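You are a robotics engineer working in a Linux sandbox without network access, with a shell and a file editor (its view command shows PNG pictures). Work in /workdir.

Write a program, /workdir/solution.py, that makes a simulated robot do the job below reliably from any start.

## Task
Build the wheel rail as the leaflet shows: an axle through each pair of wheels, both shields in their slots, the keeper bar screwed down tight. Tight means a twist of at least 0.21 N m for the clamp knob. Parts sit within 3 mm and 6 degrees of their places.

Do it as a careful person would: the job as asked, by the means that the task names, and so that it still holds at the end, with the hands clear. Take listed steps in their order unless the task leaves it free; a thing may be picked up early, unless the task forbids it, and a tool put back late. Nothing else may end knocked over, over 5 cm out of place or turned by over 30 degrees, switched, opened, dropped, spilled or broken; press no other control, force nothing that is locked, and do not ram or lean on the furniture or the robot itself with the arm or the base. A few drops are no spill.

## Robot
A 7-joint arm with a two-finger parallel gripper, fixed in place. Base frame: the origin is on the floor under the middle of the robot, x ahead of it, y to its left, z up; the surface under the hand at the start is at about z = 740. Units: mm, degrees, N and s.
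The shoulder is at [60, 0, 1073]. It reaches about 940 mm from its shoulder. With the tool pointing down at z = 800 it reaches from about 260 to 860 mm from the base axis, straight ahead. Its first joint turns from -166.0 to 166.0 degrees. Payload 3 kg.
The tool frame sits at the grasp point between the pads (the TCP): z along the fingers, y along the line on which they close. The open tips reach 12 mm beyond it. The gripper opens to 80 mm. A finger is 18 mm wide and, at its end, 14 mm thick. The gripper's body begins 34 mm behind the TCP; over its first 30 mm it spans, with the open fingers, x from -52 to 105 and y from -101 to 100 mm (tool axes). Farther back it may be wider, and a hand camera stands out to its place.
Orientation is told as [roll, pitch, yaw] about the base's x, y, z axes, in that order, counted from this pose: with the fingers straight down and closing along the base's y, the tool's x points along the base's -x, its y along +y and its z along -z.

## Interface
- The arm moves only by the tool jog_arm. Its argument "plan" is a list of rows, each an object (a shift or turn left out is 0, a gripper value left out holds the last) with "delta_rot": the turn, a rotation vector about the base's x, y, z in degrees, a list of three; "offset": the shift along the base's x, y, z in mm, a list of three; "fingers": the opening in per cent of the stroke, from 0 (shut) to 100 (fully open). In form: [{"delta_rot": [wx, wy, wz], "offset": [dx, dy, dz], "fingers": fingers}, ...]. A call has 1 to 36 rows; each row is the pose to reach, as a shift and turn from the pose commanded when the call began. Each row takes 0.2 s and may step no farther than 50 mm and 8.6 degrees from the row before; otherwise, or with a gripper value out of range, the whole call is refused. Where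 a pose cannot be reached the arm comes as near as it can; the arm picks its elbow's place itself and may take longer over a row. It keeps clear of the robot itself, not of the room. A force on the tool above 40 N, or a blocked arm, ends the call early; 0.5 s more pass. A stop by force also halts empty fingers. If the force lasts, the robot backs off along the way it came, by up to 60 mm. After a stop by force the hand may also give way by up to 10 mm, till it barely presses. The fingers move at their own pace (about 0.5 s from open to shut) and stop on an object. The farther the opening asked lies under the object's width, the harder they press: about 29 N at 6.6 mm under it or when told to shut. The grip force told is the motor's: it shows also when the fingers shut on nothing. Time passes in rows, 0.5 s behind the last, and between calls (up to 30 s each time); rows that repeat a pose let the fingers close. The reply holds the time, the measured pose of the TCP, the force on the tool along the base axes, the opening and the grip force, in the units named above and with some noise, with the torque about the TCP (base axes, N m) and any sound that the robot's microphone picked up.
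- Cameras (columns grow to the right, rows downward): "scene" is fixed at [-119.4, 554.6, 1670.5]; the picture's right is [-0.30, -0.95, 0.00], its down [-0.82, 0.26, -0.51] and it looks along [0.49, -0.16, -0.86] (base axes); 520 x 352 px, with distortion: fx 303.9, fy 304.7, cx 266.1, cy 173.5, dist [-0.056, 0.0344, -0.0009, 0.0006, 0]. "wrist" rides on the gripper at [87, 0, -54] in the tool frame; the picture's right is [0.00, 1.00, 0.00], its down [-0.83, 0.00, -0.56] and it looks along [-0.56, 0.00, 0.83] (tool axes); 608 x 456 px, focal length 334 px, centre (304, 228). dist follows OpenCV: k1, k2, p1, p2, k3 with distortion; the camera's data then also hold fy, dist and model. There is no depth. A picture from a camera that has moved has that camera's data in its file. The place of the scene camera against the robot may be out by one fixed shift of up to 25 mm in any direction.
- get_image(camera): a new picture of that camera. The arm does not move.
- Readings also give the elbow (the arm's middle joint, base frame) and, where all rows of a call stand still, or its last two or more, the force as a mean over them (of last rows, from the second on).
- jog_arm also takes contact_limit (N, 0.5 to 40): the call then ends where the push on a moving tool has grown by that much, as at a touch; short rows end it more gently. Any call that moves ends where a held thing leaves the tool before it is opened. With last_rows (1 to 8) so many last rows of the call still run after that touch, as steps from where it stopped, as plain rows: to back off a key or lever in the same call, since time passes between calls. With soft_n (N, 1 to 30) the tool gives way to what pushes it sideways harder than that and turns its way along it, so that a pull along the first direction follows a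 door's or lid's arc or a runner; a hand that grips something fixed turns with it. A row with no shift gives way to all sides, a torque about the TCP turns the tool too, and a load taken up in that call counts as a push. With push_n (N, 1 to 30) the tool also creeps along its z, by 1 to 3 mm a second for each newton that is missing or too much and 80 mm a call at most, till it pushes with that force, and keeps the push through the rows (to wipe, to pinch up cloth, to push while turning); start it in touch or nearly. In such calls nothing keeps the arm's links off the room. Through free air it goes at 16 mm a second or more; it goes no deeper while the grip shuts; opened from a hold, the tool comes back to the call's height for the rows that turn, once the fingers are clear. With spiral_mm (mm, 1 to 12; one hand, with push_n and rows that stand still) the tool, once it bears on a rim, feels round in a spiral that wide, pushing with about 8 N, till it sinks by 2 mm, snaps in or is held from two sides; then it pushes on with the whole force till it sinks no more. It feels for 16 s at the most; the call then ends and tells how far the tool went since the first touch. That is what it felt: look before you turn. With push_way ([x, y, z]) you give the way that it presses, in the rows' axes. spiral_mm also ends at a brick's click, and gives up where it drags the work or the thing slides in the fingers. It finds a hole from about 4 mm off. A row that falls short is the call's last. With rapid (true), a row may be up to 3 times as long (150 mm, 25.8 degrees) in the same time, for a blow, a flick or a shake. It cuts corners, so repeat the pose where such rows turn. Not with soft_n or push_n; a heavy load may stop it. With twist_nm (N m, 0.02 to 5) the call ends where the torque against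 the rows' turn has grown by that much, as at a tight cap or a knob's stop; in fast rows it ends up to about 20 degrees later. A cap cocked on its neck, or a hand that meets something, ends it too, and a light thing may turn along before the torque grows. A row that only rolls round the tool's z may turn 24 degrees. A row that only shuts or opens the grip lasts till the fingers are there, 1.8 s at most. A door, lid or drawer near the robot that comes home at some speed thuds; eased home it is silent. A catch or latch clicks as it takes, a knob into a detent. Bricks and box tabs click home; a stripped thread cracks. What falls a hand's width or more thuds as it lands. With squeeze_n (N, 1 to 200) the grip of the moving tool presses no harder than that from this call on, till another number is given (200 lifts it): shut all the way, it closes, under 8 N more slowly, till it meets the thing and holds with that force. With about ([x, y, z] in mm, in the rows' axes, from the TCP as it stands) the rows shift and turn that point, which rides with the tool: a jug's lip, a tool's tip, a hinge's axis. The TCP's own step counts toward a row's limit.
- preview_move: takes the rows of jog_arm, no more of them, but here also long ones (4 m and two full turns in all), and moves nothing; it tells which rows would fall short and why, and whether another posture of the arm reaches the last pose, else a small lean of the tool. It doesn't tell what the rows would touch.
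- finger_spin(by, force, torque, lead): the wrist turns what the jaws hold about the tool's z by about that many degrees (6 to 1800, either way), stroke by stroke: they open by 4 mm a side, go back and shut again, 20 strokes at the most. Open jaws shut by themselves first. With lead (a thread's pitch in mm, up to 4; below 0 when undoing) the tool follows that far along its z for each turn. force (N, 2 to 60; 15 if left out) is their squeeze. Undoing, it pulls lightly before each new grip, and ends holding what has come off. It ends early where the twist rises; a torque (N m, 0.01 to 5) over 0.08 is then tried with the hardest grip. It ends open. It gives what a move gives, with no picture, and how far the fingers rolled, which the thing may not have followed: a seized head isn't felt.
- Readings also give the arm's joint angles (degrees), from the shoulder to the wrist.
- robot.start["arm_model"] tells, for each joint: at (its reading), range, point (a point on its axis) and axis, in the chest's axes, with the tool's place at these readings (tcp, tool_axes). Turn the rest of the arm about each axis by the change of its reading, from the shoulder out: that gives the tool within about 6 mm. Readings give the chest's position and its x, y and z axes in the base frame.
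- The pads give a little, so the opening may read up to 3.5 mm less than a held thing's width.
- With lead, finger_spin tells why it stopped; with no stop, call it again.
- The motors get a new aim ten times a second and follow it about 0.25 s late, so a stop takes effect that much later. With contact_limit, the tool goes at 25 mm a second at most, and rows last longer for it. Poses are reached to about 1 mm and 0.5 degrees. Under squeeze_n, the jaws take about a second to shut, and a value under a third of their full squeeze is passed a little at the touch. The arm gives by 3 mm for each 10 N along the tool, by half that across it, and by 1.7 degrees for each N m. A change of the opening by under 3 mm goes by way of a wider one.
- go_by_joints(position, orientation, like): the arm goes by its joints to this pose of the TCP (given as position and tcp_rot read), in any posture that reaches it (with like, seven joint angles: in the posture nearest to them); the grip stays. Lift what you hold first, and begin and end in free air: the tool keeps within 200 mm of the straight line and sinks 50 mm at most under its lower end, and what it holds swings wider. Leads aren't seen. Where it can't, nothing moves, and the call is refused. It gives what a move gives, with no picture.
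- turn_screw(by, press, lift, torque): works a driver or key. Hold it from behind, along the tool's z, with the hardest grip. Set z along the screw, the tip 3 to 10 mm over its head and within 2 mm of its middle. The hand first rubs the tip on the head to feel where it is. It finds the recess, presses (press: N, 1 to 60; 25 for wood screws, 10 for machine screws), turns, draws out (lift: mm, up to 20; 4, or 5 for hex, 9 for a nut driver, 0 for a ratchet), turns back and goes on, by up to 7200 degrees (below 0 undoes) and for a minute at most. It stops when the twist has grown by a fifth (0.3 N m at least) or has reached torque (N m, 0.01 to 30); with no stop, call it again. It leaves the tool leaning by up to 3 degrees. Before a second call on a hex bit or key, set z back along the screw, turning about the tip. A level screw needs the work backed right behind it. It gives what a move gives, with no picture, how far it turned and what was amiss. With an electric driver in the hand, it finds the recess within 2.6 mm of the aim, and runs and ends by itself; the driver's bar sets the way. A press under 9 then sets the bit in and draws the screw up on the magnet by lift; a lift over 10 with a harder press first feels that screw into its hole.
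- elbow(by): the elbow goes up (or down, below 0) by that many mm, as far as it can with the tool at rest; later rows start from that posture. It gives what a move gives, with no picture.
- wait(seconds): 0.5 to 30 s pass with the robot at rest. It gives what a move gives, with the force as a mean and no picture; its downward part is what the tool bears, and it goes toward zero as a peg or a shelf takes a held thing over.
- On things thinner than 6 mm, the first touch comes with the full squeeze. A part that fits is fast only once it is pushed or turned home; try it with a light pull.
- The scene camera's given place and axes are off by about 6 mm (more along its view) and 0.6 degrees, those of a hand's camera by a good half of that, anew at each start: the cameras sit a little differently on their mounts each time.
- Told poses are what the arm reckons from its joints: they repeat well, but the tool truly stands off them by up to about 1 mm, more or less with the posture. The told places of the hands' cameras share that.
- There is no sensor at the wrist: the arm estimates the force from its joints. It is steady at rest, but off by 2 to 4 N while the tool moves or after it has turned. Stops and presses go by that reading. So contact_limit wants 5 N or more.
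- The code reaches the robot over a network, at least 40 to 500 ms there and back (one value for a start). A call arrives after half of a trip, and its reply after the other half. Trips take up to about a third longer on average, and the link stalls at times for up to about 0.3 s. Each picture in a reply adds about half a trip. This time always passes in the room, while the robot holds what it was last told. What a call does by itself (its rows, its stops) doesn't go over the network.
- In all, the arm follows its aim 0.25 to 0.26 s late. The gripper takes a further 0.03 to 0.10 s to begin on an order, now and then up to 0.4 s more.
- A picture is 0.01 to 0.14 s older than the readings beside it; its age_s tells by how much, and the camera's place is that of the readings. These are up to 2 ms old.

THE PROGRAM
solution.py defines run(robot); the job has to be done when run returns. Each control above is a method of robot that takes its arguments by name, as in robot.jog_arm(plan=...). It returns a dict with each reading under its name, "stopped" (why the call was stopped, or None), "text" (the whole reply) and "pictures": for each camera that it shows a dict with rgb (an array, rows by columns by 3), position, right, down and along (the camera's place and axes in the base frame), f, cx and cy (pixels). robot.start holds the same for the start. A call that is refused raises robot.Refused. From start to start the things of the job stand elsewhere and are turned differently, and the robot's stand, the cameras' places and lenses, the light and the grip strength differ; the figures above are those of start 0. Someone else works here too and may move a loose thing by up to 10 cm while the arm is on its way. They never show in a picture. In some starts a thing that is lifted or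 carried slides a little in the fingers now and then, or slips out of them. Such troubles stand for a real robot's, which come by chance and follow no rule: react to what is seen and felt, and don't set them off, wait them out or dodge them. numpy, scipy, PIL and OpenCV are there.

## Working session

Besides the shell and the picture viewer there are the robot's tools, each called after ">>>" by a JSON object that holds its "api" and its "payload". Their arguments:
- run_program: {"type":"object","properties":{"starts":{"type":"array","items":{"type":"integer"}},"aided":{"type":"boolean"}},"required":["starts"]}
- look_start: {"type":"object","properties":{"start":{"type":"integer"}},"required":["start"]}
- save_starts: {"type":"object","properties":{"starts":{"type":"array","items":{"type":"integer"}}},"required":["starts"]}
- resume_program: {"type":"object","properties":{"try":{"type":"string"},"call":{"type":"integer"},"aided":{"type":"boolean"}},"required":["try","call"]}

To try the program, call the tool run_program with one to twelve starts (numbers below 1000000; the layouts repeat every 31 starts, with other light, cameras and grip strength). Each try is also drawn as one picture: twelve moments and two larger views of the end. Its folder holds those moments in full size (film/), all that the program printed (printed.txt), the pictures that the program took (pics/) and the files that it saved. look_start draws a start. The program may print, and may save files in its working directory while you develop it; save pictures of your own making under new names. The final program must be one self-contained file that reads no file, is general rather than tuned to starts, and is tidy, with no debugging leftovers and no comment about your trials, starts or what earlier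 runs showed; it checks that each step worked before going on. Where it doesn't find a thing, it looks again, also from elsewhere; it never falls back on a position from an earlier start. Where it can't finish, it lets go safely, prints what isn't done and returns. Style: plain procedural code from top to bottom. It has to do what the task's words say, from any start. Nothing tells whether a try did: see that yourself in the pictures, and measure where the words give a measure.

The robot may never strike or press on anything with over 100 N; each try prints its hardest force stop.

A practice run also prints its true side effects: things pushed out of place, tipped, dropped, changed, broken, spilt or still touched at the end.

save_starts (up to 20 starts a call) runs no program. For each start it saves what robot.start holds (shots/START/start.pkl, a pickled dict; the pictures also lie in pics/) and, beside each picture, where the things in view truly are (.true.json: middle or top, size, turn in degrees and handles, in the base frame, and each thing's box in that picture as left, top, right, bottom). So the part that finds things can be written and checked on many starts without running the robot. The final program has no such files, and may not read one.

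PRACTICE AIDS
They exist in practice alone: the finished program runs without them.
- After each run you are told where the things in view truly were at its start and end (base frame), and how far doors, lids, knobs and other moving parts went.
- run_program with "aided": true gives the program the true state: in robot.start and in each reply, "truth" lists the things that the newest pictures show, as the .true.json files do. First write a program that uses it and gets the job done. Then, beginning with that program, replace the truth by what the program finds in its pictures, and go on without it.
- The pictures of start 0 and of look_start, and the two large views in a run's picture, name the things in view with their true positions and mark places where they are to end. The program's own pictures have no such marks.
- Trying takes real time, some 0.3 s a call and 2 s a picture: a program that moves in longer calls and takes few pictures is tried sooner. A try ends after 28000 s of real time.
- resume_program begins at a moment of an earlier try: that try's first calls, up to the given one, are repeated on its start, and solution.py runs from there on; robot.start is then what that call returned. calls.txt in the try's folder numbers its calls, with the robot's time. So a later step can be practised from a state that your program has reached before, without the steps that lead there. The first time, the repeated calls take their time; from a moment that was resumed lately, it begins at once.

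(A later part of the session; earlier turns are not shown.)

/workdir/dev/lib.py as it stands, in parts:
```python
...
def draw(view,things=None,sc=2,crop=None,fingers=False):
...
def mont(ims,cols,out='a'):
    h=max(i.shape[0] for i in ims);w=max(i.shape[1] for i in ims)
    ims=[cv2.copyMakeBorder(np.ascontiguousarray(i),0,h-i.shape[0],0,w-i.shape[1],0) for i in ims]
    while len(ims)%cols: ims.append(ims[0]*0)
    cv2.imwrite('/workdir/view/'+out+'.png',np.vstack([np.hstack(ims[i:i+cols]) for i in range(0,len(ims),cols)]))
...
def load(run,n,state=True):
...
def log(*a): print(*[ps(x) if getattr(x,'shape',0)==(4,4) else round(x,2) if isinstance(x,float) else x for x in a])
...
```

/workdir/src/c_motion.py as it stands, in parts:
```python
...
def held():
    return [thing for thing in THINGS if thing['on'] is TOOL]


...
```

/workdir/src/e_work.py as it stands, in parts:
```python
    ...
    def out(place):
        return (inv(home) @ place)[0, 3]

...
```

>>> {"api": "run_program", "payload": {"starts": [41,47,52,23,25,26,29,30]}}

```text
start 41: the program ran to its end; ended at 808 s after 371 calls; force stops 1, the hardest at 40 N; side effects: none; picture: runs/025_start41/film.png
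truly, at the start (base frame, mm): wheel rail frame middle [451.0, 398.0, 764.0], turned -48.0 degrees; rail wheel middle [68.0, 545.0, 779.0], turned -20.0 degrees; rail wheel middle [150.0, 515.0, 779.0], turned -20.0 degrees; rail wheel middle [89.0, 603.0, 779.0], turned -20.0 degrees; rail wheel middle [172.0, 573.0, 779.0], turned -20.0 degrees; rail wheel middle [110.0, 662.0, 779.0], turned -20.0 degrees; rail wheel middle [193.0, 632.0, 779.0], turned -20.0 degrees; rail wheel middle [131.0, 720.0, 779.0], turned -20.0 degrees; rail wheel middle [214.0, 690.0, 779.0], turned -20.0 degrees; steel axle middle [729.0, 203.0, 766.0], turned -39.0 degrees; steel axle middle [763.0, 175.0, 766.0], turned -39.0 degrees; steel axle middle [798.0, 147.0, 766.0], turned -39.0 degrees; steel axle middle [832.0, 120.0, 766.0], turned -39.0 degrees; side shield middle [269.0, 213.0, 768.0], turned -44.0 degrees; side shield middle [299.0, 243.0, 768.0], turned -44.0 degrees; keeper bar middle [329.0, 275.0, 764.0], turned -44.0 degrees
truly, at the end (base frame, mm): wheel rail frame middle [451.0, 399.0, 764.0], turned -48.0 degrees; rail wheel middle [372.0, 457.0, 783.0], turned -48.0 degrees; rail wheel middle [401.0, 483.0, 783.0], turned -48.0 degrees; rail wheel middle [414.0, 409.0, 783.0], turned -48.0 degrees; rail wheel middle [444.0, 436.0, 783.0], turned -48.0 degrees; rail wheel middle [458.0, 362.0, 783.0], turned -48.0 degrees; rail wheel middle [487.0, 387.0, 783.0], turned -48.0 degrees; rail wheel middle [501.0, 314.0, 783.0], turned -48.0 degrees; rail wheel middle [530.0, 341.0, 783.0], turned -48.0 degrees; steel axle middle [429.0, 422.0, 784.0], turned -48.0 degrees; steel axle middle [473.0, 375.0, 784.0], turned -48.0 degrees; steel axle middle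 [515.0, 327.0, 784.0], turned -48.0 degrees; side shield middle [488.0, 432.0, 775.0], turned -48.0 degrees; side shield middle [413.0, 365.0, 775.0], turned -48.0 degrees; keeper bar middle [451.0, 398.0, 787.0], turned -48.0 degrees; clamp knob middle [570.0, 266.0, 784.0], turned -138.0 degrees
The wheel rail is built.

start 47: the program ran to its end; ended at 1009 s after 487 calls; force stops 0; side effects: none; picture: runs/025_start47/film.png
truly, at the start (base frame, mm): wheel rail frame middle [666.0, 187.0, 764.0], turned -77.0 degrees; rail wheel middle [436.0, 559.0, 779.0], turned -91.0 degrees; rail wheel middle [434.0, 471.0, 779.0], turned -91.0 degrees; rail wheel middle [498.0, 558.0, 779.0], turned -91.0 degrees; rail wheel middle [496.0, 470.0, 779.0], turned -91.0 degrees; rail wheel middle [560.0, 557.0, 779.0], turned -91.0 degrees; rail wheel middle [558.0, 469.0, 779.0], turned -91.0 degrees; rail wheel middle [622.0, 556.0, 779.0], turned -91.0 degrees; rail wheel middle [620.0, 468.0, 779.0], turned -91.0 degrees; steel axle middle [559.0, -89.0, 766.0], turned -85.0 degrees; steel axle middle [563.0, -133.0, 766.0], turned -85.0 degrees; steel axle middle [567.0, -177.0, 766.0], turned -85.0 degrees; steel axle middle [571.0, -221.0, 766.0], turned -85.0 degrees; side shield middle [422.0, 184.0, 768.0], turned -93.0 degrees; side shield middle [464.0, 182.0, 768.0], turned -93.0 degrees; keeper bar middle [508.0, 179.0, 764.0], turned -93.0 degrees
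truly, at the end (base frame, mm): wheel rail frame middle [667.0, 188.0, 764.0], turned -76.0 degrees; rail wheel middle [679.0, 224.0, 783.0], turned -76.0 degrees; rail wheel middle [694.0, 161.0, 783.0], turned -77.0 degrees; rail wheel middle [709.0, 99.0, 783.0], turned -76.0 degrees; rail wheel middle [640.0, 215.0, 783.0], turned -76.0 degrees; rail wheel middle [670.0, 90.0, 783.0], turned -76.0 degrees; rail wheel middle [655.0, 152.0, 783.0], turned -77.0 degrees; steel axle middle [659.0, 219.0, 784.0], turned -76.0 degrees; steel axle middle [674.0, 157.0, 784.0], turned -77.0 degrees; steel axle middle [689.0, 95.0, 784.0], turned -76.0 degrees; side shield middle [716.0, 198.0, 775.0], turned -76.0 degrees; side shield middle [618.0, 176.0, 775.0], turned -76.0 degrees; keeper bar middle [667.0, 187.0, 787.0], turned -76.0 degrees; clamp knob middle [708.0, 14.0, 784.0], turned 139.0 degrees; leaflet middle [899.0, 133.0, 873.0], turned -87.0 degrees; axle board middle [515.0, -161.0, 753.0], turned -85.0 degrees
Trouble: the keeper is not in its seat.
Trouble: the fingers did not get the knob.
Trouble: the knob does not go onto its stud.
Trouble: the knob sits askew in the fingers.
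Trouble: the knob sits askew in the fingers.
The wheel rail is built.

start 52: the program ran to its end; ended at 714 s after 480 calls; force stops 0; side effects: none; picture: runs/025_start52/film.png
truly, at the start (base frame, mm): wheel rail frame middle [440.0, 518.0, 764.0], turned -51.0 degrees; rail wheel middle [27.0, 727.0, 779.0], turned -65.0 degrees; rail wheel middle [65.0, 648.0, 779.0], turned -65.0 degrees; rail wheel middle [83.0, 754.0, 779.0], turned -65.0 degrees; rail wheel middle [121.0, 674.0, 779.0], turned -65.0 degrees; rail wheel middle [139.0, 780.0, 779.0], turned -65.0 degrees; rail wheel middle [177.0, 701.0, 779.0], turned -65.0 degrees; rail wheel middle [195.0, 807.0, 779.0], turned -65.0 degrees; rail wheel middle [233.0, 728.0, 779.0], turned -65.0 degrees; steel axle middle [578.0, 236.0, 766.0], turned -49.0 degrees; steel axle middle [607.0, 202.0, 766.0], turned -49.0 degrees; steel axle middle [636.0, 169.0, 766.0], turned -49.0 degrees; steel axle middle [665.0, 136.0, 766.0], turned -49.0 degrees; side shield middle [243.0, 319.0, 768.0], turned -48.0 degrees; side shield middle [274.0, 347.0, 768.0], turned -48.0 degrees; keeper bar middle [359.0, 421.0, 759.0], turned -48.0 degrees
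truly, at the end (base frame, mm): wheel rail frame middle [440.0, 518.0, 764.0], turned -51.0 degrees; rail wheel middle [405.0, 531.0, 783.0], turned -51.0 degrees; rail wheel middle [396.0, 606.0, 783.0], turned -51.0 degrees; rail wheel middle [445.0, 482.0, 783.0], turned -51.0 degrees; rail wheel middle [365.0, 581.0, 783.0], turned -51.0 degrees; rail wheel middle [517.0, 454.0, 783.0], turned -51.0 degrees; rail wheel middle [436.0, 556.0, 783.0], turned -51.0 degrees; rail wheel middle [486.0, 429.0, 783.0], turned -51.0 degrees; rail wheel middle [474.0, 506.0, 783.0], turned -51.0 degrees; steel axle middle [422.0, 545.0, 784.0], turned 129.0 degrees; steel axle middle [555.0, 256.0, 766.0], turned 136.0 degrees; steel axle middle [651.0, 165.0, 766.0], turned -44.0 degrees; side shield middle [243.0, 319.0, 768.0], turned -48.0 degrees; side shield middle [274.0, 347.0, 768.0], turned -48.0 degrees; keeper bar middle [359.0, 421.0, 759.0], turned -48.0 degrees; clamp knob middle [797.0, 146.0, 751.0], turned -102.0 degrees
Trouble: the axle has slid in the fingers.
Trouble: the axle has slid in the fingers.
Trouble: the axle has slid in the fingers.
Trouble: the axle has slid in the fingers.
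Trouble: the axle has slid in the fingers.
Trouble: the axle has slid in the fingers.
Trouble: the axle has slid in the fingers.
Trouble: the axle has slid in the fingers.
Trouble: the axle has slid in the fingers.
Trouble: the axle has slid in the fingers.
Trouble: the axle has slid in the fingers.
Trouble: the axle has slid in the fingers.
Trouble: the axle has slid in the fingers.
Trouble: the axle has slid in the fingers.
Trouble: the axle has slid in the fingers.
Trouble: the axle has slid in the fingers.
Trouble: the axle has slid in the fingers.
Trouble: the axle has slid in the fingers.
Trouble: the axle has slid in the fingers.
Trouble: the axle has slid in the fingers.
Trouble: the axle has slid in the fingers.
Not built in: axle, axle, shield, shield, keeper, knob, knob

start 23: the program ran to its end; ended at 813 s after 371 calls; force stops 0; side effects: none; picture: runs/025_start23/film.png
truly, at the start (base frame, mm): wheel rail frame middle [452.0, 545.0, 764.0], turned -43.0 degrees; rail wheel middle [25.0, 719.0, 779.0], turned -61.0 degrees; rail wheel middle [69.0, 643.0, 779.0], turned -61.0 degrees; rail wheel middle [79.0, 750.0, 779.0], turned -61.0 degrees; rail wheel middle [123.0, 673.0, 779.0], turned -61.0 degrees; rail wheel middle [133.0, 780.0, 779.0], turned -61.0 degrees; rail wheel middle [177.0, 704.0, 779.0], turned -61.0 degrees; rail wheel middle [187.0, 811.0, 779.0], turned -61.0 degrees; rail wheel middle [231.0, 734.0, 779.0], turned -61.0 degrees; steel axle middle [619.0, 334.0, 766.0], turned -45.0 degrees; steel axle middle [650.0, 302.0, 766.0], turned -45.0 degrees; steel axle middle [681.0, 271.0, 766.0], turned -45.0 degrees; steel axle middle [712.0, 240.0, 766.0], turned -45.0 degrees; side shield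 middle [288.0, 395.0, 768.0], turned -49.0 degrees; side shield middle [319.0, 423.0, 768.0], turned -49.0 degrees; keeper bar middle [133.0, 454.0, 759.0], turned -46.0 degrees
truly, at the end (base frame, mm): wheel rail frame middle [452.0, 545.0, 764.0], turned -43.0 degrees; rail wheel middle [414.0, 552.0, 783.0], turned -43.0 degrees; rail wheel middle [395.0, 625.0, 783.0], turned -43.0 degrees; rail wheel middle [488.0, 537.0, 783.0], turned -43.0 degrees; rail wheel middle [368.0, 596.0, 783.0], turned -43.0 degrees; rail wheel middle [536.0, 495.0, 783.0], turned -43.0 degrees; rail wheel middle [441.0, 581.0, 783.0], turned -43.0 degrees; rail wheel middle [509.0, 466.0, 783.0], turned -43.0 degrees; rail wheel middle [462.0, 508.0, 783.0], turned -43.0 degrees; steel axle middle [428.0, 567.0, 784.0], turned -43.0 degrees; steel axle middle [476.0, 523.0, 784.0], turned -43.0 degrees; steel axle middle [523.0, 481.0, 784.0], turned -43.0 degrees; side shield middle [486.0, 582.0, 775.0], turned -43.0 degrees; side shield middle [417.0, 508.0, 775.0], turned -43.0 degrees; keeper bar middle [452.0, 544.0, 787.0], turned -43.0 degrees; clamp knob middle [583.0, 425.0, 784.0], turned 9.0 degrees
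The wheel rail is built.

start 25: the program ran to its end; ended at 735 s after 365 calls; force stops 0; side effects: none; picture: runs/025_start25/film.png
truly, at the start (base frame, mm): wheel rail frame middle [451.0, 517.0, 764.0], turned 125.0 degrees; rail wheel middle [58.0, 692.0, 779.0], turned -43.0 degrees; rail wheel middle [122.0, 632.0, 779.0], turned -43.0 degrees; rail wheel middle [101.0, 737.0, 779.0], turned -43.0 degrees; rail wheel middle [165.0, 677.0, 779.0], turned -43.0 degrees; rail wheel middle [143.0, 783.0, 779.0], turned -43.0 degrees; rail wheel middle [207.0, 722.0, 779.0], turned -43.0 degrees; rail wheel middle [186.0, 828.0, 779.0], turned -43.0 degrees; rail wheel middle [250.0, 767.0, 779.0], turned -43.0 degrees; steel axle middle [635.0, 275.0, 766.0], turned -18.0 degrees; steel axle middle [677.0, 262.0, 766.0], turned -18.0 degrees; steel axle middle [719.0, 248.0, 766.0], turned -18.0 degrees; steel axle middle [761.0, 234.0, 766.0], turned -18.0 degrees; side shield middle [287.0, 351.0, 768.0], turned -41.0 degrees; side shield middle [315.0, 383.0, 768.0], turned -41.0 degrees; keeper bar middle [344.0, 416.0, 764.0], turned -41.0 degrees
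truly, at the end (base frame, mm): wheel rail frame middle [451.0, 517.0, 764.0], turned 125.0 degrees; rail wheel middle [449.0, 555.0, 783.0], turned -55.0 degrees; rail wheel middle [413.0, 608.0, 783.0], turned -56.0 degrees; rail wheel middle [486.0, 502.0, 783.0], turned -55.0 degrees; rail wheel middle [381.0, 585.0, 783.0], turned -56.0 degrees; rail wheel middle [454.0, 480.0, 783.0], turned -55.0 degrees; rail wheel middle [416.0, 532.0, 783.0], turned -55.0 degrees; rail wheel middle [489.0, 427.0, 783.0], turned -55.0 degrees; rail wheel middle [521.0, 449.0, 783.0], turned -56.0 degrees; steel axle middle [432.0, 543.0, 784.0], turned -55.0 degrees; steel axle middle [469.0, 490.0, 784.0], turned -55.0 degrees; steel axle middle [505.0, 438.0, 784.0], turned -56.0 degrees; side shield middle [493.0, 545.0, 775.0], turned -55.0 degrees; side shield middle [410.0, 488.0, 775.0], turned -55.0 degrees; keeper bar middle [452.0, 517.0, 787.0], turned -55.0 degrees; clamp knob middle [552.0, 371.0, 784.0], turned -79.0 degrees
The wheel rail is built.

start 26: the program ran to its end; ended at 840 s after 371 calls; force stops 0; side effects: none; picture: runs/025_start26/film.png
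truly, at the start (base frame, mm): wheel rail frame middle [459.0, 409.0, 764.0], turned -46.0 degrees; rail wheel middle [107.0, 712.0, 779.0], turned -79.0 degrees; rail wheel middle [124.0, 625.0, 779.0], turned -79.0 degrees; rail wheel middle [168.0, 724.0, 779.0], turned -79.0 degrees; rail wheel middle [185.0, 637.0, 779.0], turned -79.0 degrees; rail wheel middle [229.0, 736.0, 779.0], turned -79.0 degrees; rail wheel middle [246.0, 649.0, 779.0], turned -79.0 degrees; rail wheel middle [290.0, 748.0, 779.0], turned -79.0 degrees; rail wheel middle [307.0, 661.0, 779.0], turned -79.0 degrees; steel axle middle [653.0, 203.0, 766.0], turned -45.0 degrees; steel axle middle [684.0, 171.0, 766.0], turned -45.0 degrees; steel axle middle [715.0, 140.0, 766.0], turned -45.0 degrees; steel axle middle [746.0, 109.0, 766.0], turned -45.0 degrees; side shield middle [313.0, 265.0, 768.0], turned -48.0 degrees; side shield middle [344.0, 293.0, 768.0], turned -48.0 degrees; keeper bar middle [377.0, 322.0, 764.0], turned -48.0 degrees
truly, at the end (base frame, mm): wheel rail frame middle [459.0, 409.0, 764.0], turned -46.0 degrees; rail wheel middle [496.0, 400.0, 783.0], turned -46.0 degrees; rail wheel middle [406.0, 492.0, 783.0], turned -46.0 degrees; rail wheel middle [467.0, 372.0, 783.0], turned -46.0 degrees; rail wheel middle [378.0, 464.0, 783.0], turned -46.0 degrees; rail wheel middle [539.0, 354.0, 783.0], turned -46.0 degrees; rail wheel middle [450.0, 446.0, 783.0], turned -46.0 degrees; rail wheel middle [511.0, 326.0, 783.0], turned -46.0 degrees; rail wheel middle [423.0, 419.0, 783.0], turned -46.0 degrees; steel axle middle [437.0, 433.0, 784.0], turned -46.0 degrees; steel axle middle [481.0, 386.0, 784.0], turned -46.0 degrees; steel axle middle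 [525.0, 340.0, 784.0], turned -46.0 degrees; side shield middle [496.0, 444.0, 775.0], turned -46.0 degrees; side shield middle [423.0, 374.0, 775.0], turned -46.0 degrees; keeper bar middle [460.0, 409.0, 787.0], turned -46.0 degrees; clamp knob middle [336.0, 538.0, 784.0], turned 122.0 degrees
The wheel rail is built.

start 29: the program ran to its end; ended at 740 s after 365 calls; force stops 0; side effects: none; picture: runs/025_start29/film.png
truly, at the start (base frame, mm): wheel rail frame middle [536.0, 478.0, 764.0], turned -47.0 degrees; rail wheel middle [108.0, 650.0, 779.0], turned -68.0 degrees; rail wheel middle [140.0, 568.0, 779.0], turned -68.0 degrees; rail wheel middle [166.0, 673.0, 779.0], turned -68.0 degrees; rail wheel middle [198.0, 591.0, 779.0], turned -68.0 degrees; rail wheel middle [223.0, 695.0, 779.0], turned -68.0 degrees; rail wheel middle [256.0, 614.0, 779.0], turned -68.0 degrees; rail wheel middle [281.0, 718.0, 779.0], turned -68.0 degrees; rail wheel middle [313.0, 636.0, 779.0], turned -68.0 degrees; steel axle middle [669.0, 240.0, 766.0], turned -44.0 degrees; steel axle middle [701.0, 210.0, 766.0], turned -44.0 degrees; steel axle middle [732.0, 179.0, 766.0], turned -44.0 degrees; steel axle middle [764.0, 149.0, 766.0], turned -44.0 degrees; side shield middle [376.0, 296.0, 768.0], turned -49.0 degrees; side shield middle [408.0, 324.0, 768.0], turned -49.0 degrees; keeper bar middle [441.0, 353.0, 764.0], turned -49.0 degrees
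truly, at the end (base frame, mm): wheel rail frame middle [536.0, 478.0, 764.0], turned -47.0 degrees; rail wheel middle [500.0, 488.0, 783.0], turned -47.0 degrees; rail wheel middle [485.0, 562.0, 783.0], turned -46.0 degrees; rail wheel middle [573.0, 468.0, 783.0], turned -47.0 degrees; rail wheel middle [456.0, 535.0, 783.0], turned -46.0 degrees; rail wheel middle [617.0, 422.0, 783.0], turned -47.0 degrees; rail wheel middle [529.0, 515.0, 783.0], turned -47.0 degrees; rail wheel middle [588.0, 395.0, 783.0], turned -47.0 degrees; rail wheel middle [544.0, 441.0, 783.0], turned -47.0 degrees; steel axle middle [514.0, 502.0, 784.0], turned -47.0 degrees; steel axle middle [558.0, 455.0, 784.0], turned -47.0 degrees; steel axle middle [602.0, 408.0, 784.0], turned -47.0 degrees; side shield middle [572.0, 513.0, 775.0], turned -47.0 degrees; side shield middle [500.0, 443.0, 775.0], turned -47.0 degrees; keeper bar middle [537.0, 478.0, 787.0], turned -47.0 degrees; clamp knob middle [414.0, 607.0, 784.0], turned -121.0 degrees
The wheel rail is built.

start 30: the program ran to its end; ended at 765 s after 365 calls; force stops 0; side effects: none; picture: runs/025_start30/film.png
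truly, at the start (base frame, mm): wheel rail frame middle [464.0, 482.0, 764.0], turned -57.0 degrees; rail wheel middle [57.0, 643.0, 779.0], turned -58.0 degrees; rail wheel middle [103.0, 568.0, 779.0], turned -58.0 degrees; rail wheel middle [109.0, 676.0, 779.0], turned -58.0 degrees; rail wheel middle [155.0, 601.0, 779.0], turned -58.0 degrees; rail wheel middle [162.0, 708.0, 779.0], turned -58.0 degrees; rail wheel middle [208.0, 633.0, 779.0], turned -58.0 degrees; rail wheel middle [215.0, 741.0, 779.0], turned -58.0 degrees; rail wheel middle [261.0, 666.0, 779.0], turned -58.0 degrees; steel axle middle [689.0, 286.0, 766.0], turned -32.0 degrees; steel axle middle [726.0, 263.0, 766.0], turned -32.0 degrees; steel axle middle [763.0, 239.0, 766.0], turned -32.0 degrees; steel axle middle [800.0, 216.0, 766.0], turned -32.0 degrees; side shield middle [299.0, 310.0, 768.0], turned -46.0 degrees; side shield middle [329.0, 339.0, 768.0], turned -46.0 degrees; keeper bar middle [360.0, 370.0, 764.0], turned -46.0 degrees
truly, at the end (base frame, mm): wheel rail frame middle [464.0, 482.0, 764.0], turned -57.0 degrees; rail wheel middle [463.0, 520.0, 783.0], turned -57.0 degrees; rail wheel middle [428.0, 573.0, 783.0], turned -57.0 degrees; rail wheel middle [498.0, 466.0, 783.0], turned -57.0 degrees; rail wheel middle [395.0, 551.0, 783.0], turned -57.0 degrees; rail wheel middle [534.0, 413.0, 783.0], turned -57.0 degrees; rail wheel middle [430.0, 499.0, 783.0], turned -57.0 degrees; rail wheel middle [501.0, 392.0, 783.0], turned -57.0 degrees; rail wheel middle [465.0, 444.0, 783.0], turned -57.0 degrees; steel axle middle [446.0, 509.0, 784.0], turned -57.0 degrees; steel axle middle [481.0, 455.0, 784.0], turned -57.0 degrees; steel axle middle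 [517.0, 402.0, 784.0], turned -57.0 degrees; side shield middle [507.0, 509.0, 775.0], turned -57.0 degrees; side shield middle [422.0, 454.0, 775.0], turned -57.0 degrees; keeper bar middle [464.0, 482.0, 787.0], turned -57.0 degrees; clamp knob middle [562.0, 334.0, 784.0], turned 106.0 degrees
The wheel rail is built.
```

```bash
cd /workdir; grep -h "axle at\|held axle\|pads\|calibrate" runs/025_start52/log.txt | cut -c1-120 | head -20; for s in 41 47 23 25 26 29 30; do echo $s $(grep -h "held axle" runs/025_start$s/log.txt | sed 's/.*held axle//; s/\] \[[^[]*$/]/'); done; grep -B3 -A3 "passed its limit" runs/025_start41/log.txt | cut -c1-200
```

```text
14 pads 0.27 [4.47 2.94 -1.46 -0.00 -0.00 -0.19]
14 pads 0.26 [4.41 2.82 -1.70 -0.00 -0.00 -0.13]
33 calibrate 0.60 [441.6 521.5 741.8 0.00 -0.00 -51.0] [4.04 3.54 -2.02 0.48 0.26 -0.14]
33 calibrate 0.60 [441.5 521.3 742.0 -0.00 0.00 -51.0] [4.12 3.60 -2.06 0.53 0.25 -0.06]
211 axle at [0.83 0.04 0.54 180.0 0.01 -180.0]
216 held axle 0.54 [-0.01 0.51 6.84] [-0.00 -0.56 0.05] [0.44 0.25 0.54 0.48 0.37]
220 held axle 0.58 [0.00 0.08 0.32] [0.00 -0.54 0.01] [0.58 0.41 0.44 0.29 0.23]
233 axle at [0.93 -0.06 -0.18 -180.0 0.00 180.0]
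238 held axle 0.46 [0.00 0.39 9.49] [-0.00 -0.39 0.05] [0.45 0.22 0.45 0.46 0.31]
242 held axle 0.56 [-0.00 0.18 -0.48] [-0.00 -0.04 0.06] [0.56 0.54 0.43 0.32 0.34]
254 axle at [1.00 -0.01 0.22 -180.0 0.01 180.0]
260 held axle 0.47 [-0.02 0.43 9.15] [0.00 0.72 0.04] [0.45 0.25 0.39 0.47 0.35]
264 held axle 0.52 [-0.00 0.10 -0.42] [-0.00 0.20 0.01] [0.52 0.41 0.31 0.29 0.30]
277 axle at [-1.60 -0.02 -0.09 -180.0 -0.01 180.0]
282 held axle 0.48 [0.01 0.56 6.78] [0.00 0.33 0.07] [0.43 0.32 0.48 0.44 0.38]
286 held axle 0.59 [0.00 0.09 0.62] [-0.00 -0.59 0.02] [0.59 0.41 0.50 0.48 0.30]
299 axle at [1.29 -0.11 -0.18 -180.0 -0.01 179.9]
304 held axle 0.44 [-0.01 0.69 6.64] [-0.00 -0.51 0.12] [0.43 0.22 0.44 0.40 0.30]
308 held axle 0.58 [0.00 0.08 0.31] [-0.00 -0.07 0.03] [0.58 0.38 0.47 0.39 0.28]
321 axle at [-1.45 0.02 -0.17 180.0 0.00 180.0]
41 0.72 [0.00 0.08 -0.17] [0.00 -0.07 0.04] 0.69 [0.00 -0.02 -0.27] [-0.00 -0.21 -0.03] 0.67 [0.00 0.04 -0.21] [-0.00 -0.14 -0.00] 0.66 [0.00 0.03 -0.27] [-0.00 -0.16 -0.01]
47 0.47 [0.00 0.12 -0.08] [0.00 0.08 -0.02] 0.47 [0.00 -0.03 0.06] [0.00 -0.10 -0.05] 0.55 [-0.00 0.17 0.01] [-0.00 0.22 -0.01] 0.57 [0.00 0.17 -0.05] [0.00 -0.07 0.02]
23 0.79 [0.00 -0.02 -0.27] [0.00 -0.02 0.02] 0.80 [0.00 -0.01 -0.33] [-0.00 -0.08 -0.03] 0.80 [0.00 0.05 -0.27] [-0.00 -0.14 -0.03] 0.68 [0.00 -0.01 -0.28] [-0.00 -0.19 -0.03]
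25 0.61 [0.00 -0.02 -0.24] [-0.00 -0.16 -0.03] 0.56 [0.00 0.06 -0.25] [0.00 -0.05 0.01] 0.56 [0.00 -0.05 -0.31] [-0.00 -0.10 -0.02] 0.67 [0.00 0.14 -0.24] [0.00 -0.11 0.02]
26 0.81 [0.00 -0.02 -0.22] [-0.00 -0.21 -0.01] 0.81 [0.00 0.01 -0.30] [-0.00 -0.15 -0.02] 0.82 [0.00 0.05 -0.23] [-0.00 -0.34 -0.01] 0.80 [0.00 0.01 -0.28] [-0.00 -0.07 -0.01]
29 0.81 [0.00 -0.00 -0.33] [0.00 -0.05 0.02] 0.81 [0.00 -0.02 -0.36] [-0.00 -0.26 0.02] 0.85 [0.00 0.01 -0.31] [0.00 -0.34 0.00] 0.85 [0.00 -0.02 -0.33] [-0.00 -0.23 -0.02]
30 0.63 [0.00 0.00 -0.15] [0.00 -0.12 0.02] 0.68 [0.00 -0.08 -0.22] [-0.00 -0.01 -0.02] 0.72 [0.00 -0.02 -0.29] [0.00 -0.18 -0.01] 0.74 [0.00 -0.09 -0.33] [0.00 -0.04 -0.01]
485 measure frame 0.77 1.00 [-0.16 0.28 -0.00 -0.00 -0.00 0.05]
487     . 4  [332.8 529.9 809.1] [0.47 -0.54 -0.40] [0.05 0.12 0.21] [1.0, -1.9, -5.9] 0.10 24.40 37.20 [56, 31, 5, 116, -5, 32, -95] 
487 entry [0.62 0.37 -7.80 0.01 -0.13 -0.21]
489     . 3 {'contact_limit': 7} [332.9 530.3 802.4] [0.57 -0.14 2.10] [0.08 0.22 0.21] [0.3, -0.2, 2.7] 0.05 24.40 37.00 [56, 32, 5, 116, -5, 31, -95] ['stops so far: 1, the hardest at 40 N', 'stoppe
489 lowered 0.00 1.10
491     . 8  [332.7 530.2 802.4] [-0.44 -0.39 0.00] [-0.08 -0.09 -0.20] [-2.4, -4.7, 5.3] -0.04 24.40 36.50 [68, 32, -5, 116, 6, 31, -43] ['stops so far: 1, the hardest at 40 N']
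493     . 3  [332.9 531.5 802.4] [-0.11 1.03 0.00] [-0.18 0.01 -0.14] [-0.5, 0.3, 3.4] 0.03 36.60 0.00 [68, 32, -5, 116, 5, 31, -43] ['stops so far: 1, the hardest at 40 N']
```

```bash
cd /workdir; awk '/DONE 14/{f=1} f' runs/025_start47/log.txt | grep -v "    \. \|fallen\|spun" | cut -c1-130 | head -100
```

```text
419 ==== DONE 14 shield
421   pic 54
421 measure keeper 0.81 1.00 [1.44 2.35 -3.42 -0.00 -0.00 0.57]
425   pic 55
425 measure keeper 0.72 0.88 [-1.64 -0.50 -2.87 -0.68 0.20 -0.02]
430 gripped keeper 15.90 [-0.16 0.13 -0.01] [483.1 21.7 780.4 65.8 0.46 0.54] True
434   pic 56
434 held keeper 0.68 [0.01 0.28 0.08] [0.01 2.72 0.07] [0.64 0.68 0.62 0.48 0.30]
434 measure frame 0.55 0.67 [-1.70 0.19 0.00 0.00 -0.00 0.15]
436 entry [-0.36 0.34 -10.9 -0.26 0.11 0.17]
442 lowered 1.50 -0.20
448   pic 57
448 measure frame 0.59 1.00 [1.54 -0.24 -0.00 -0.00 -0.00 -0.11]
448 measure keeper 0.50 1.00 [-0.03 1.25 3.38 -0.06 -0.13 0.53]
448 TROUBLE the keeper is not in its seat [714.0 196.4 931.8 -179.8 -25.9 -166.2] 79.80
448   pic 58
451   pic 59
453   pic 60
455   pic 61
455 measure frame 0.43 0.92 [0.10 -0.00 0.00 -0.00 -0.00 -0.13]
455 measure wheel tray 0.62 0.83 [1.16 -1.48 -0.00 -0.00 0.00 -0.39]
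455 measure shield tray 0.59 1.00 [0.38 -0.68 0.00 -0.00 -0.00 -0.26]
455 sought keeper True [668.4 186.7 776.8 -0.16 -2.89 -75.5]
462   pic 62
462 measure keeper 0.55 1.00 [-0.17 -0.16 -0.07 -0.60 -0.15 -0.10]
466   pic 63
466 measure keeper 0.58 0.93 [0.59 0.37 0.97 1.65 0.04 0.16]
471 gripped keeper 15.70 [-0.41 0.81 -0.09] [636.1 17.2 819.7 87.3 -3.04 -0.75] True
474   pic 64
474 held keeper 0.83 [-0.00 0.58 -1.54] [0.02 1.60 0.01] [0.83 0.80 0.78 0.69 0.65]
474 measure frame 0.56 0.77 [-1.65 0.25 0.00 -0.00 -0.00 0.12]
476 entry [-0.26 -0.58 -10.2 -0.15 -0.11 0.30]
482 lowered 1.50 -1.01
488   pic 65
488 measure frame 0.55 1.00 [1.66 -0.18 0.00 -0.00 0.00 0.00]
488 measure keeper 0.70 1.00 [-0.70 0.89 0.22 -0.35 0.16 0.04]
488 ==== DONE 15 keeper
491   pic 66
491 measure knob 0.71 1.00 [-3.87 1.53 0.00 -0.00 -0.00 1.65]
495 straightened [17.3, 54.1, -40.9, 62.2, 29.9, 88.9, -13.2] [-6.1, 46.9, -0.1, 63.4, -0.2, 84.4, 0.2]
497   pic 67
497 measure knob 0.71 1.00 [0.40 -0.06 1.87 0.06 -0.09 0.56]
502 gripped knob 0.00 [0.45 0.21 0.29] [697.9 -5.92 764.4 23.1 -0.09 0.06] True
503 TROUBLE the fingers did not get the knob [754.7 -72.0 764.7 -179.9 -0.20 -162.4] 38.90
503   pic 68
506   pic 69
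509   pic 70
511   pic 71
511 measure frame 0.53 1.00 [-0.24 -0.86 0.00 -0.00 -0.00 -0.50]
511 measure axle board 0.51 1.00 [0.76 0.45 0.00 -0.00 -0.00 0.14]
520   pic 72
522   pic 73
524   pic 74
524 sought knob True [701.2 -136.1 744.1 4.49 -5.37 17.4]
536   pic 75
536 measure knob 0.54 1.00 [-0.07 -0.11 0.09 -0.40 0.28 0.06]
540   pic 76
540 measure knob 0.52 1.00 [-0.22 -0.70 -0.23 -1.42 0.35 0.36]
548 gripped knob 24.90 [-0.14 0.42 0.16] [654.5 -12.2 765.8 30.2 4.66 -2.82] True
554   pic 77
554 held knob 0.33 [-0.00 0.01 -0.94] [0.00 0.00 -0.00] [0.33 0.16 0.15 0.26 0.31]
554 measure frame 0.63 0.92 [-1.44 1.10 -0.00 -0.00 -0.00 0.59]
556 entry [-0.34 0.16 -7.93 0.03 0.01 -0.02]
558 lowered 0.00 4.03
564 lowered 1.20 2.93
568 lowered 2 2.93
572 lowered 3 2.93
572 TROUBLE the knob does not go onto its stud [624.2 360.4 804.6 179.6 -0.00 -46.2] 24.60
572   pic 78
576   pic 79
576 held knob 0.23 [0.00 0.08 1.06] [0.00 -0.00 0.01] [0.23 0.20 0.05 -0.00 0.12]
576 measure shield tray 0.62 0.79 [-1.09 -0.26 -0.00 0.00 0.00 0.37]
578 entry [-1.66 -0.53 -7.51 0.30 -0.20 0.20]
579 lowered 0.00 4.01
586 lowered 1.20 3.81
592 lowered 2 3.81
599 lowered 3 3.81
602   pic 80
602 held knob 0.26 [-0.00 0.05 1.03] [0.00 -0.00 0.01] [0.26 0.23 0.05 -0.02 0.13]
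602 measure shield tray 0.73 0.90 [1.65 1.72 -0.00 -0.00 -0.00 -0.34]
604 entry [0.49 0.21 -7.61 0.10 0.00 0.16]
605 lowered 0.00 3.91
612 lowered 1.20 3.71
619 lowered 2 3.81
623 lowered 3 3.81
626   pic 81
626 held knob 0.34 [-0.00 0.09 0.86] [0.00 -0.00 0.01] [0.34 0.29 0.11 0.13 0.09]
626 measure shield tray 0.67 0.95 [-1.56 -0.25 -0.00 0.00 -0.00 -0.14]
628 entry [-0.01 -0.68 -7.85 0.20 0.00 -0.37]
630 lowered 0.00 2.95
634   pic 82
634 measure shield tray 0.89 1.00 [0.24 1.30 0.00 -0.00 -0.00 0.55]
634 measure knob 0.77 1.00 [0.79 1.59 -1.76 -0.01 0.00 -0.51]
638   pic 83
638 measure shield tray 0.77 1.00 [-0.03 -0.13 0.00 0.00 -0.00 -0.01]
638 measure knob 0.55 1.00 [-1.00 0.07 3.40 -0.07 -0.07 0.29]
643 gripped knob 24.60 [0.27 0.28 -0.01] [550.9 35.6 770.0 51.8 -0.00 0.10] True
647   pic 84
647 held knob 0.35 [-0.00 0.04 -1.47] [-0.00 0.00 -0.00] [0.35 0.16 0.20 0.31 0.31]
647 measure frame 0.59 1.00 [-0.38 0.28 -0.00 0.00 -0.00 0.04]
```

```bash
cd /workdir; for s in 41 47 52 23 25 26 29 30; do echo $s $(grep -h "pads\|calibrate" runs/025_start$s/log.txt | sed -n '2p;4p' | cut -d' ' -f2-); done; cat > /tmp/v.py <<'E'
exec(open('dev/lib.py').read())
import re
def picof(run,key,k=0):
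    n=0;out=[]
    for l in open(f'runs/{run}/log.txt'):
        m=re.search(r'pic (\d+)',l)
        if m: n=int(m[1])
        if key in l: out.append(n)
    return out[k]
ims=[]
for run,key,k in [('025_start52','held axle',0),('025_start52','held axle',1),('025_start47','held knob',0),('025_start47','measure keeper',2)]:
    v=load(run,picof(run,key,k)); ims.append(draw(v,held(),sc=2,crop=(110,20,500,330)))
mont(ims,2)
E
python /tmp/v.py; sed -n '/^def picof/,/return out/p' /tmp/v.py | sed '1i import re' >> dev/lib.py
```

```text
41 pads 0.58 [-2.51 -3.53 6.41 0.00 0.00 0.12] calibrate 0.84 [451.7 397.7 740.1 0.01 -0.03 -48.1] [-3.01 -3.09 6.07 0.34 0.13 -0.01]
47 pads 0.23 [2.66 5.04 3.49 -0.00 -0.00 -0.79] calibrate 0.50 [666.5 186.6 741.2 -0.02 -0.01 -76.4] [2.80 6.41 2.53 1.19 -0.21 -0.37]
52 pads 0.26 [4.41 2.82 -1.70 -0.00 -0.00 -0.13] calibrate 0.60 [441.5 521.3 742.0 -0.00 0.00 -51.0] [4.12 3.60 -2.06 0.53 0.25 -0.06]
23 pads 0.57 [-1.91 0.15 5.48 -0.00 0.00 0.43] calibrate 0.85 [451.5 544.6 739.6 0.01 -0.04 -42.7] [-2.26 0.08 5.59 -0.03 0.04 0.26]
25 pads 0.54 [-1.59 0.39 2.06 -0.00 0.00 0.08] calibrate 0.78 [450.5 516.4 738.9 -0.00 -0.00 -55.3] [-1.51 0.68 1.96 0.29 -0.09 -0.32]
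26 pads 0.58 [-2.88 0.35 2.81 0.00 -0.00 -0.07] calibrate 0.85 [458.6 409.6 738.9 0.02 0.00 -46.0] [-1.90 0.95 2.52 0.42 -0.50 -0.01]
29 pads 0.61 [0.20 3.32 3.91 -0.00 -0.00 -0.47] calibrate 0.86 [536.8 477.4 740.8 0.01 -0.04 -46.8] [0.25 3.32 3.89 0.01 -0.09 -0.48]
30 pads 0.54 [-1.42 -1.85 -1.25 -0.00 -0.00 -0.28] calibrate 0.81 [463.8 482.1 739.5 0.01 -0.02 -56.8] [-1.00 -2.19 -1.29 -0.12 -0.20 -0.13]
```

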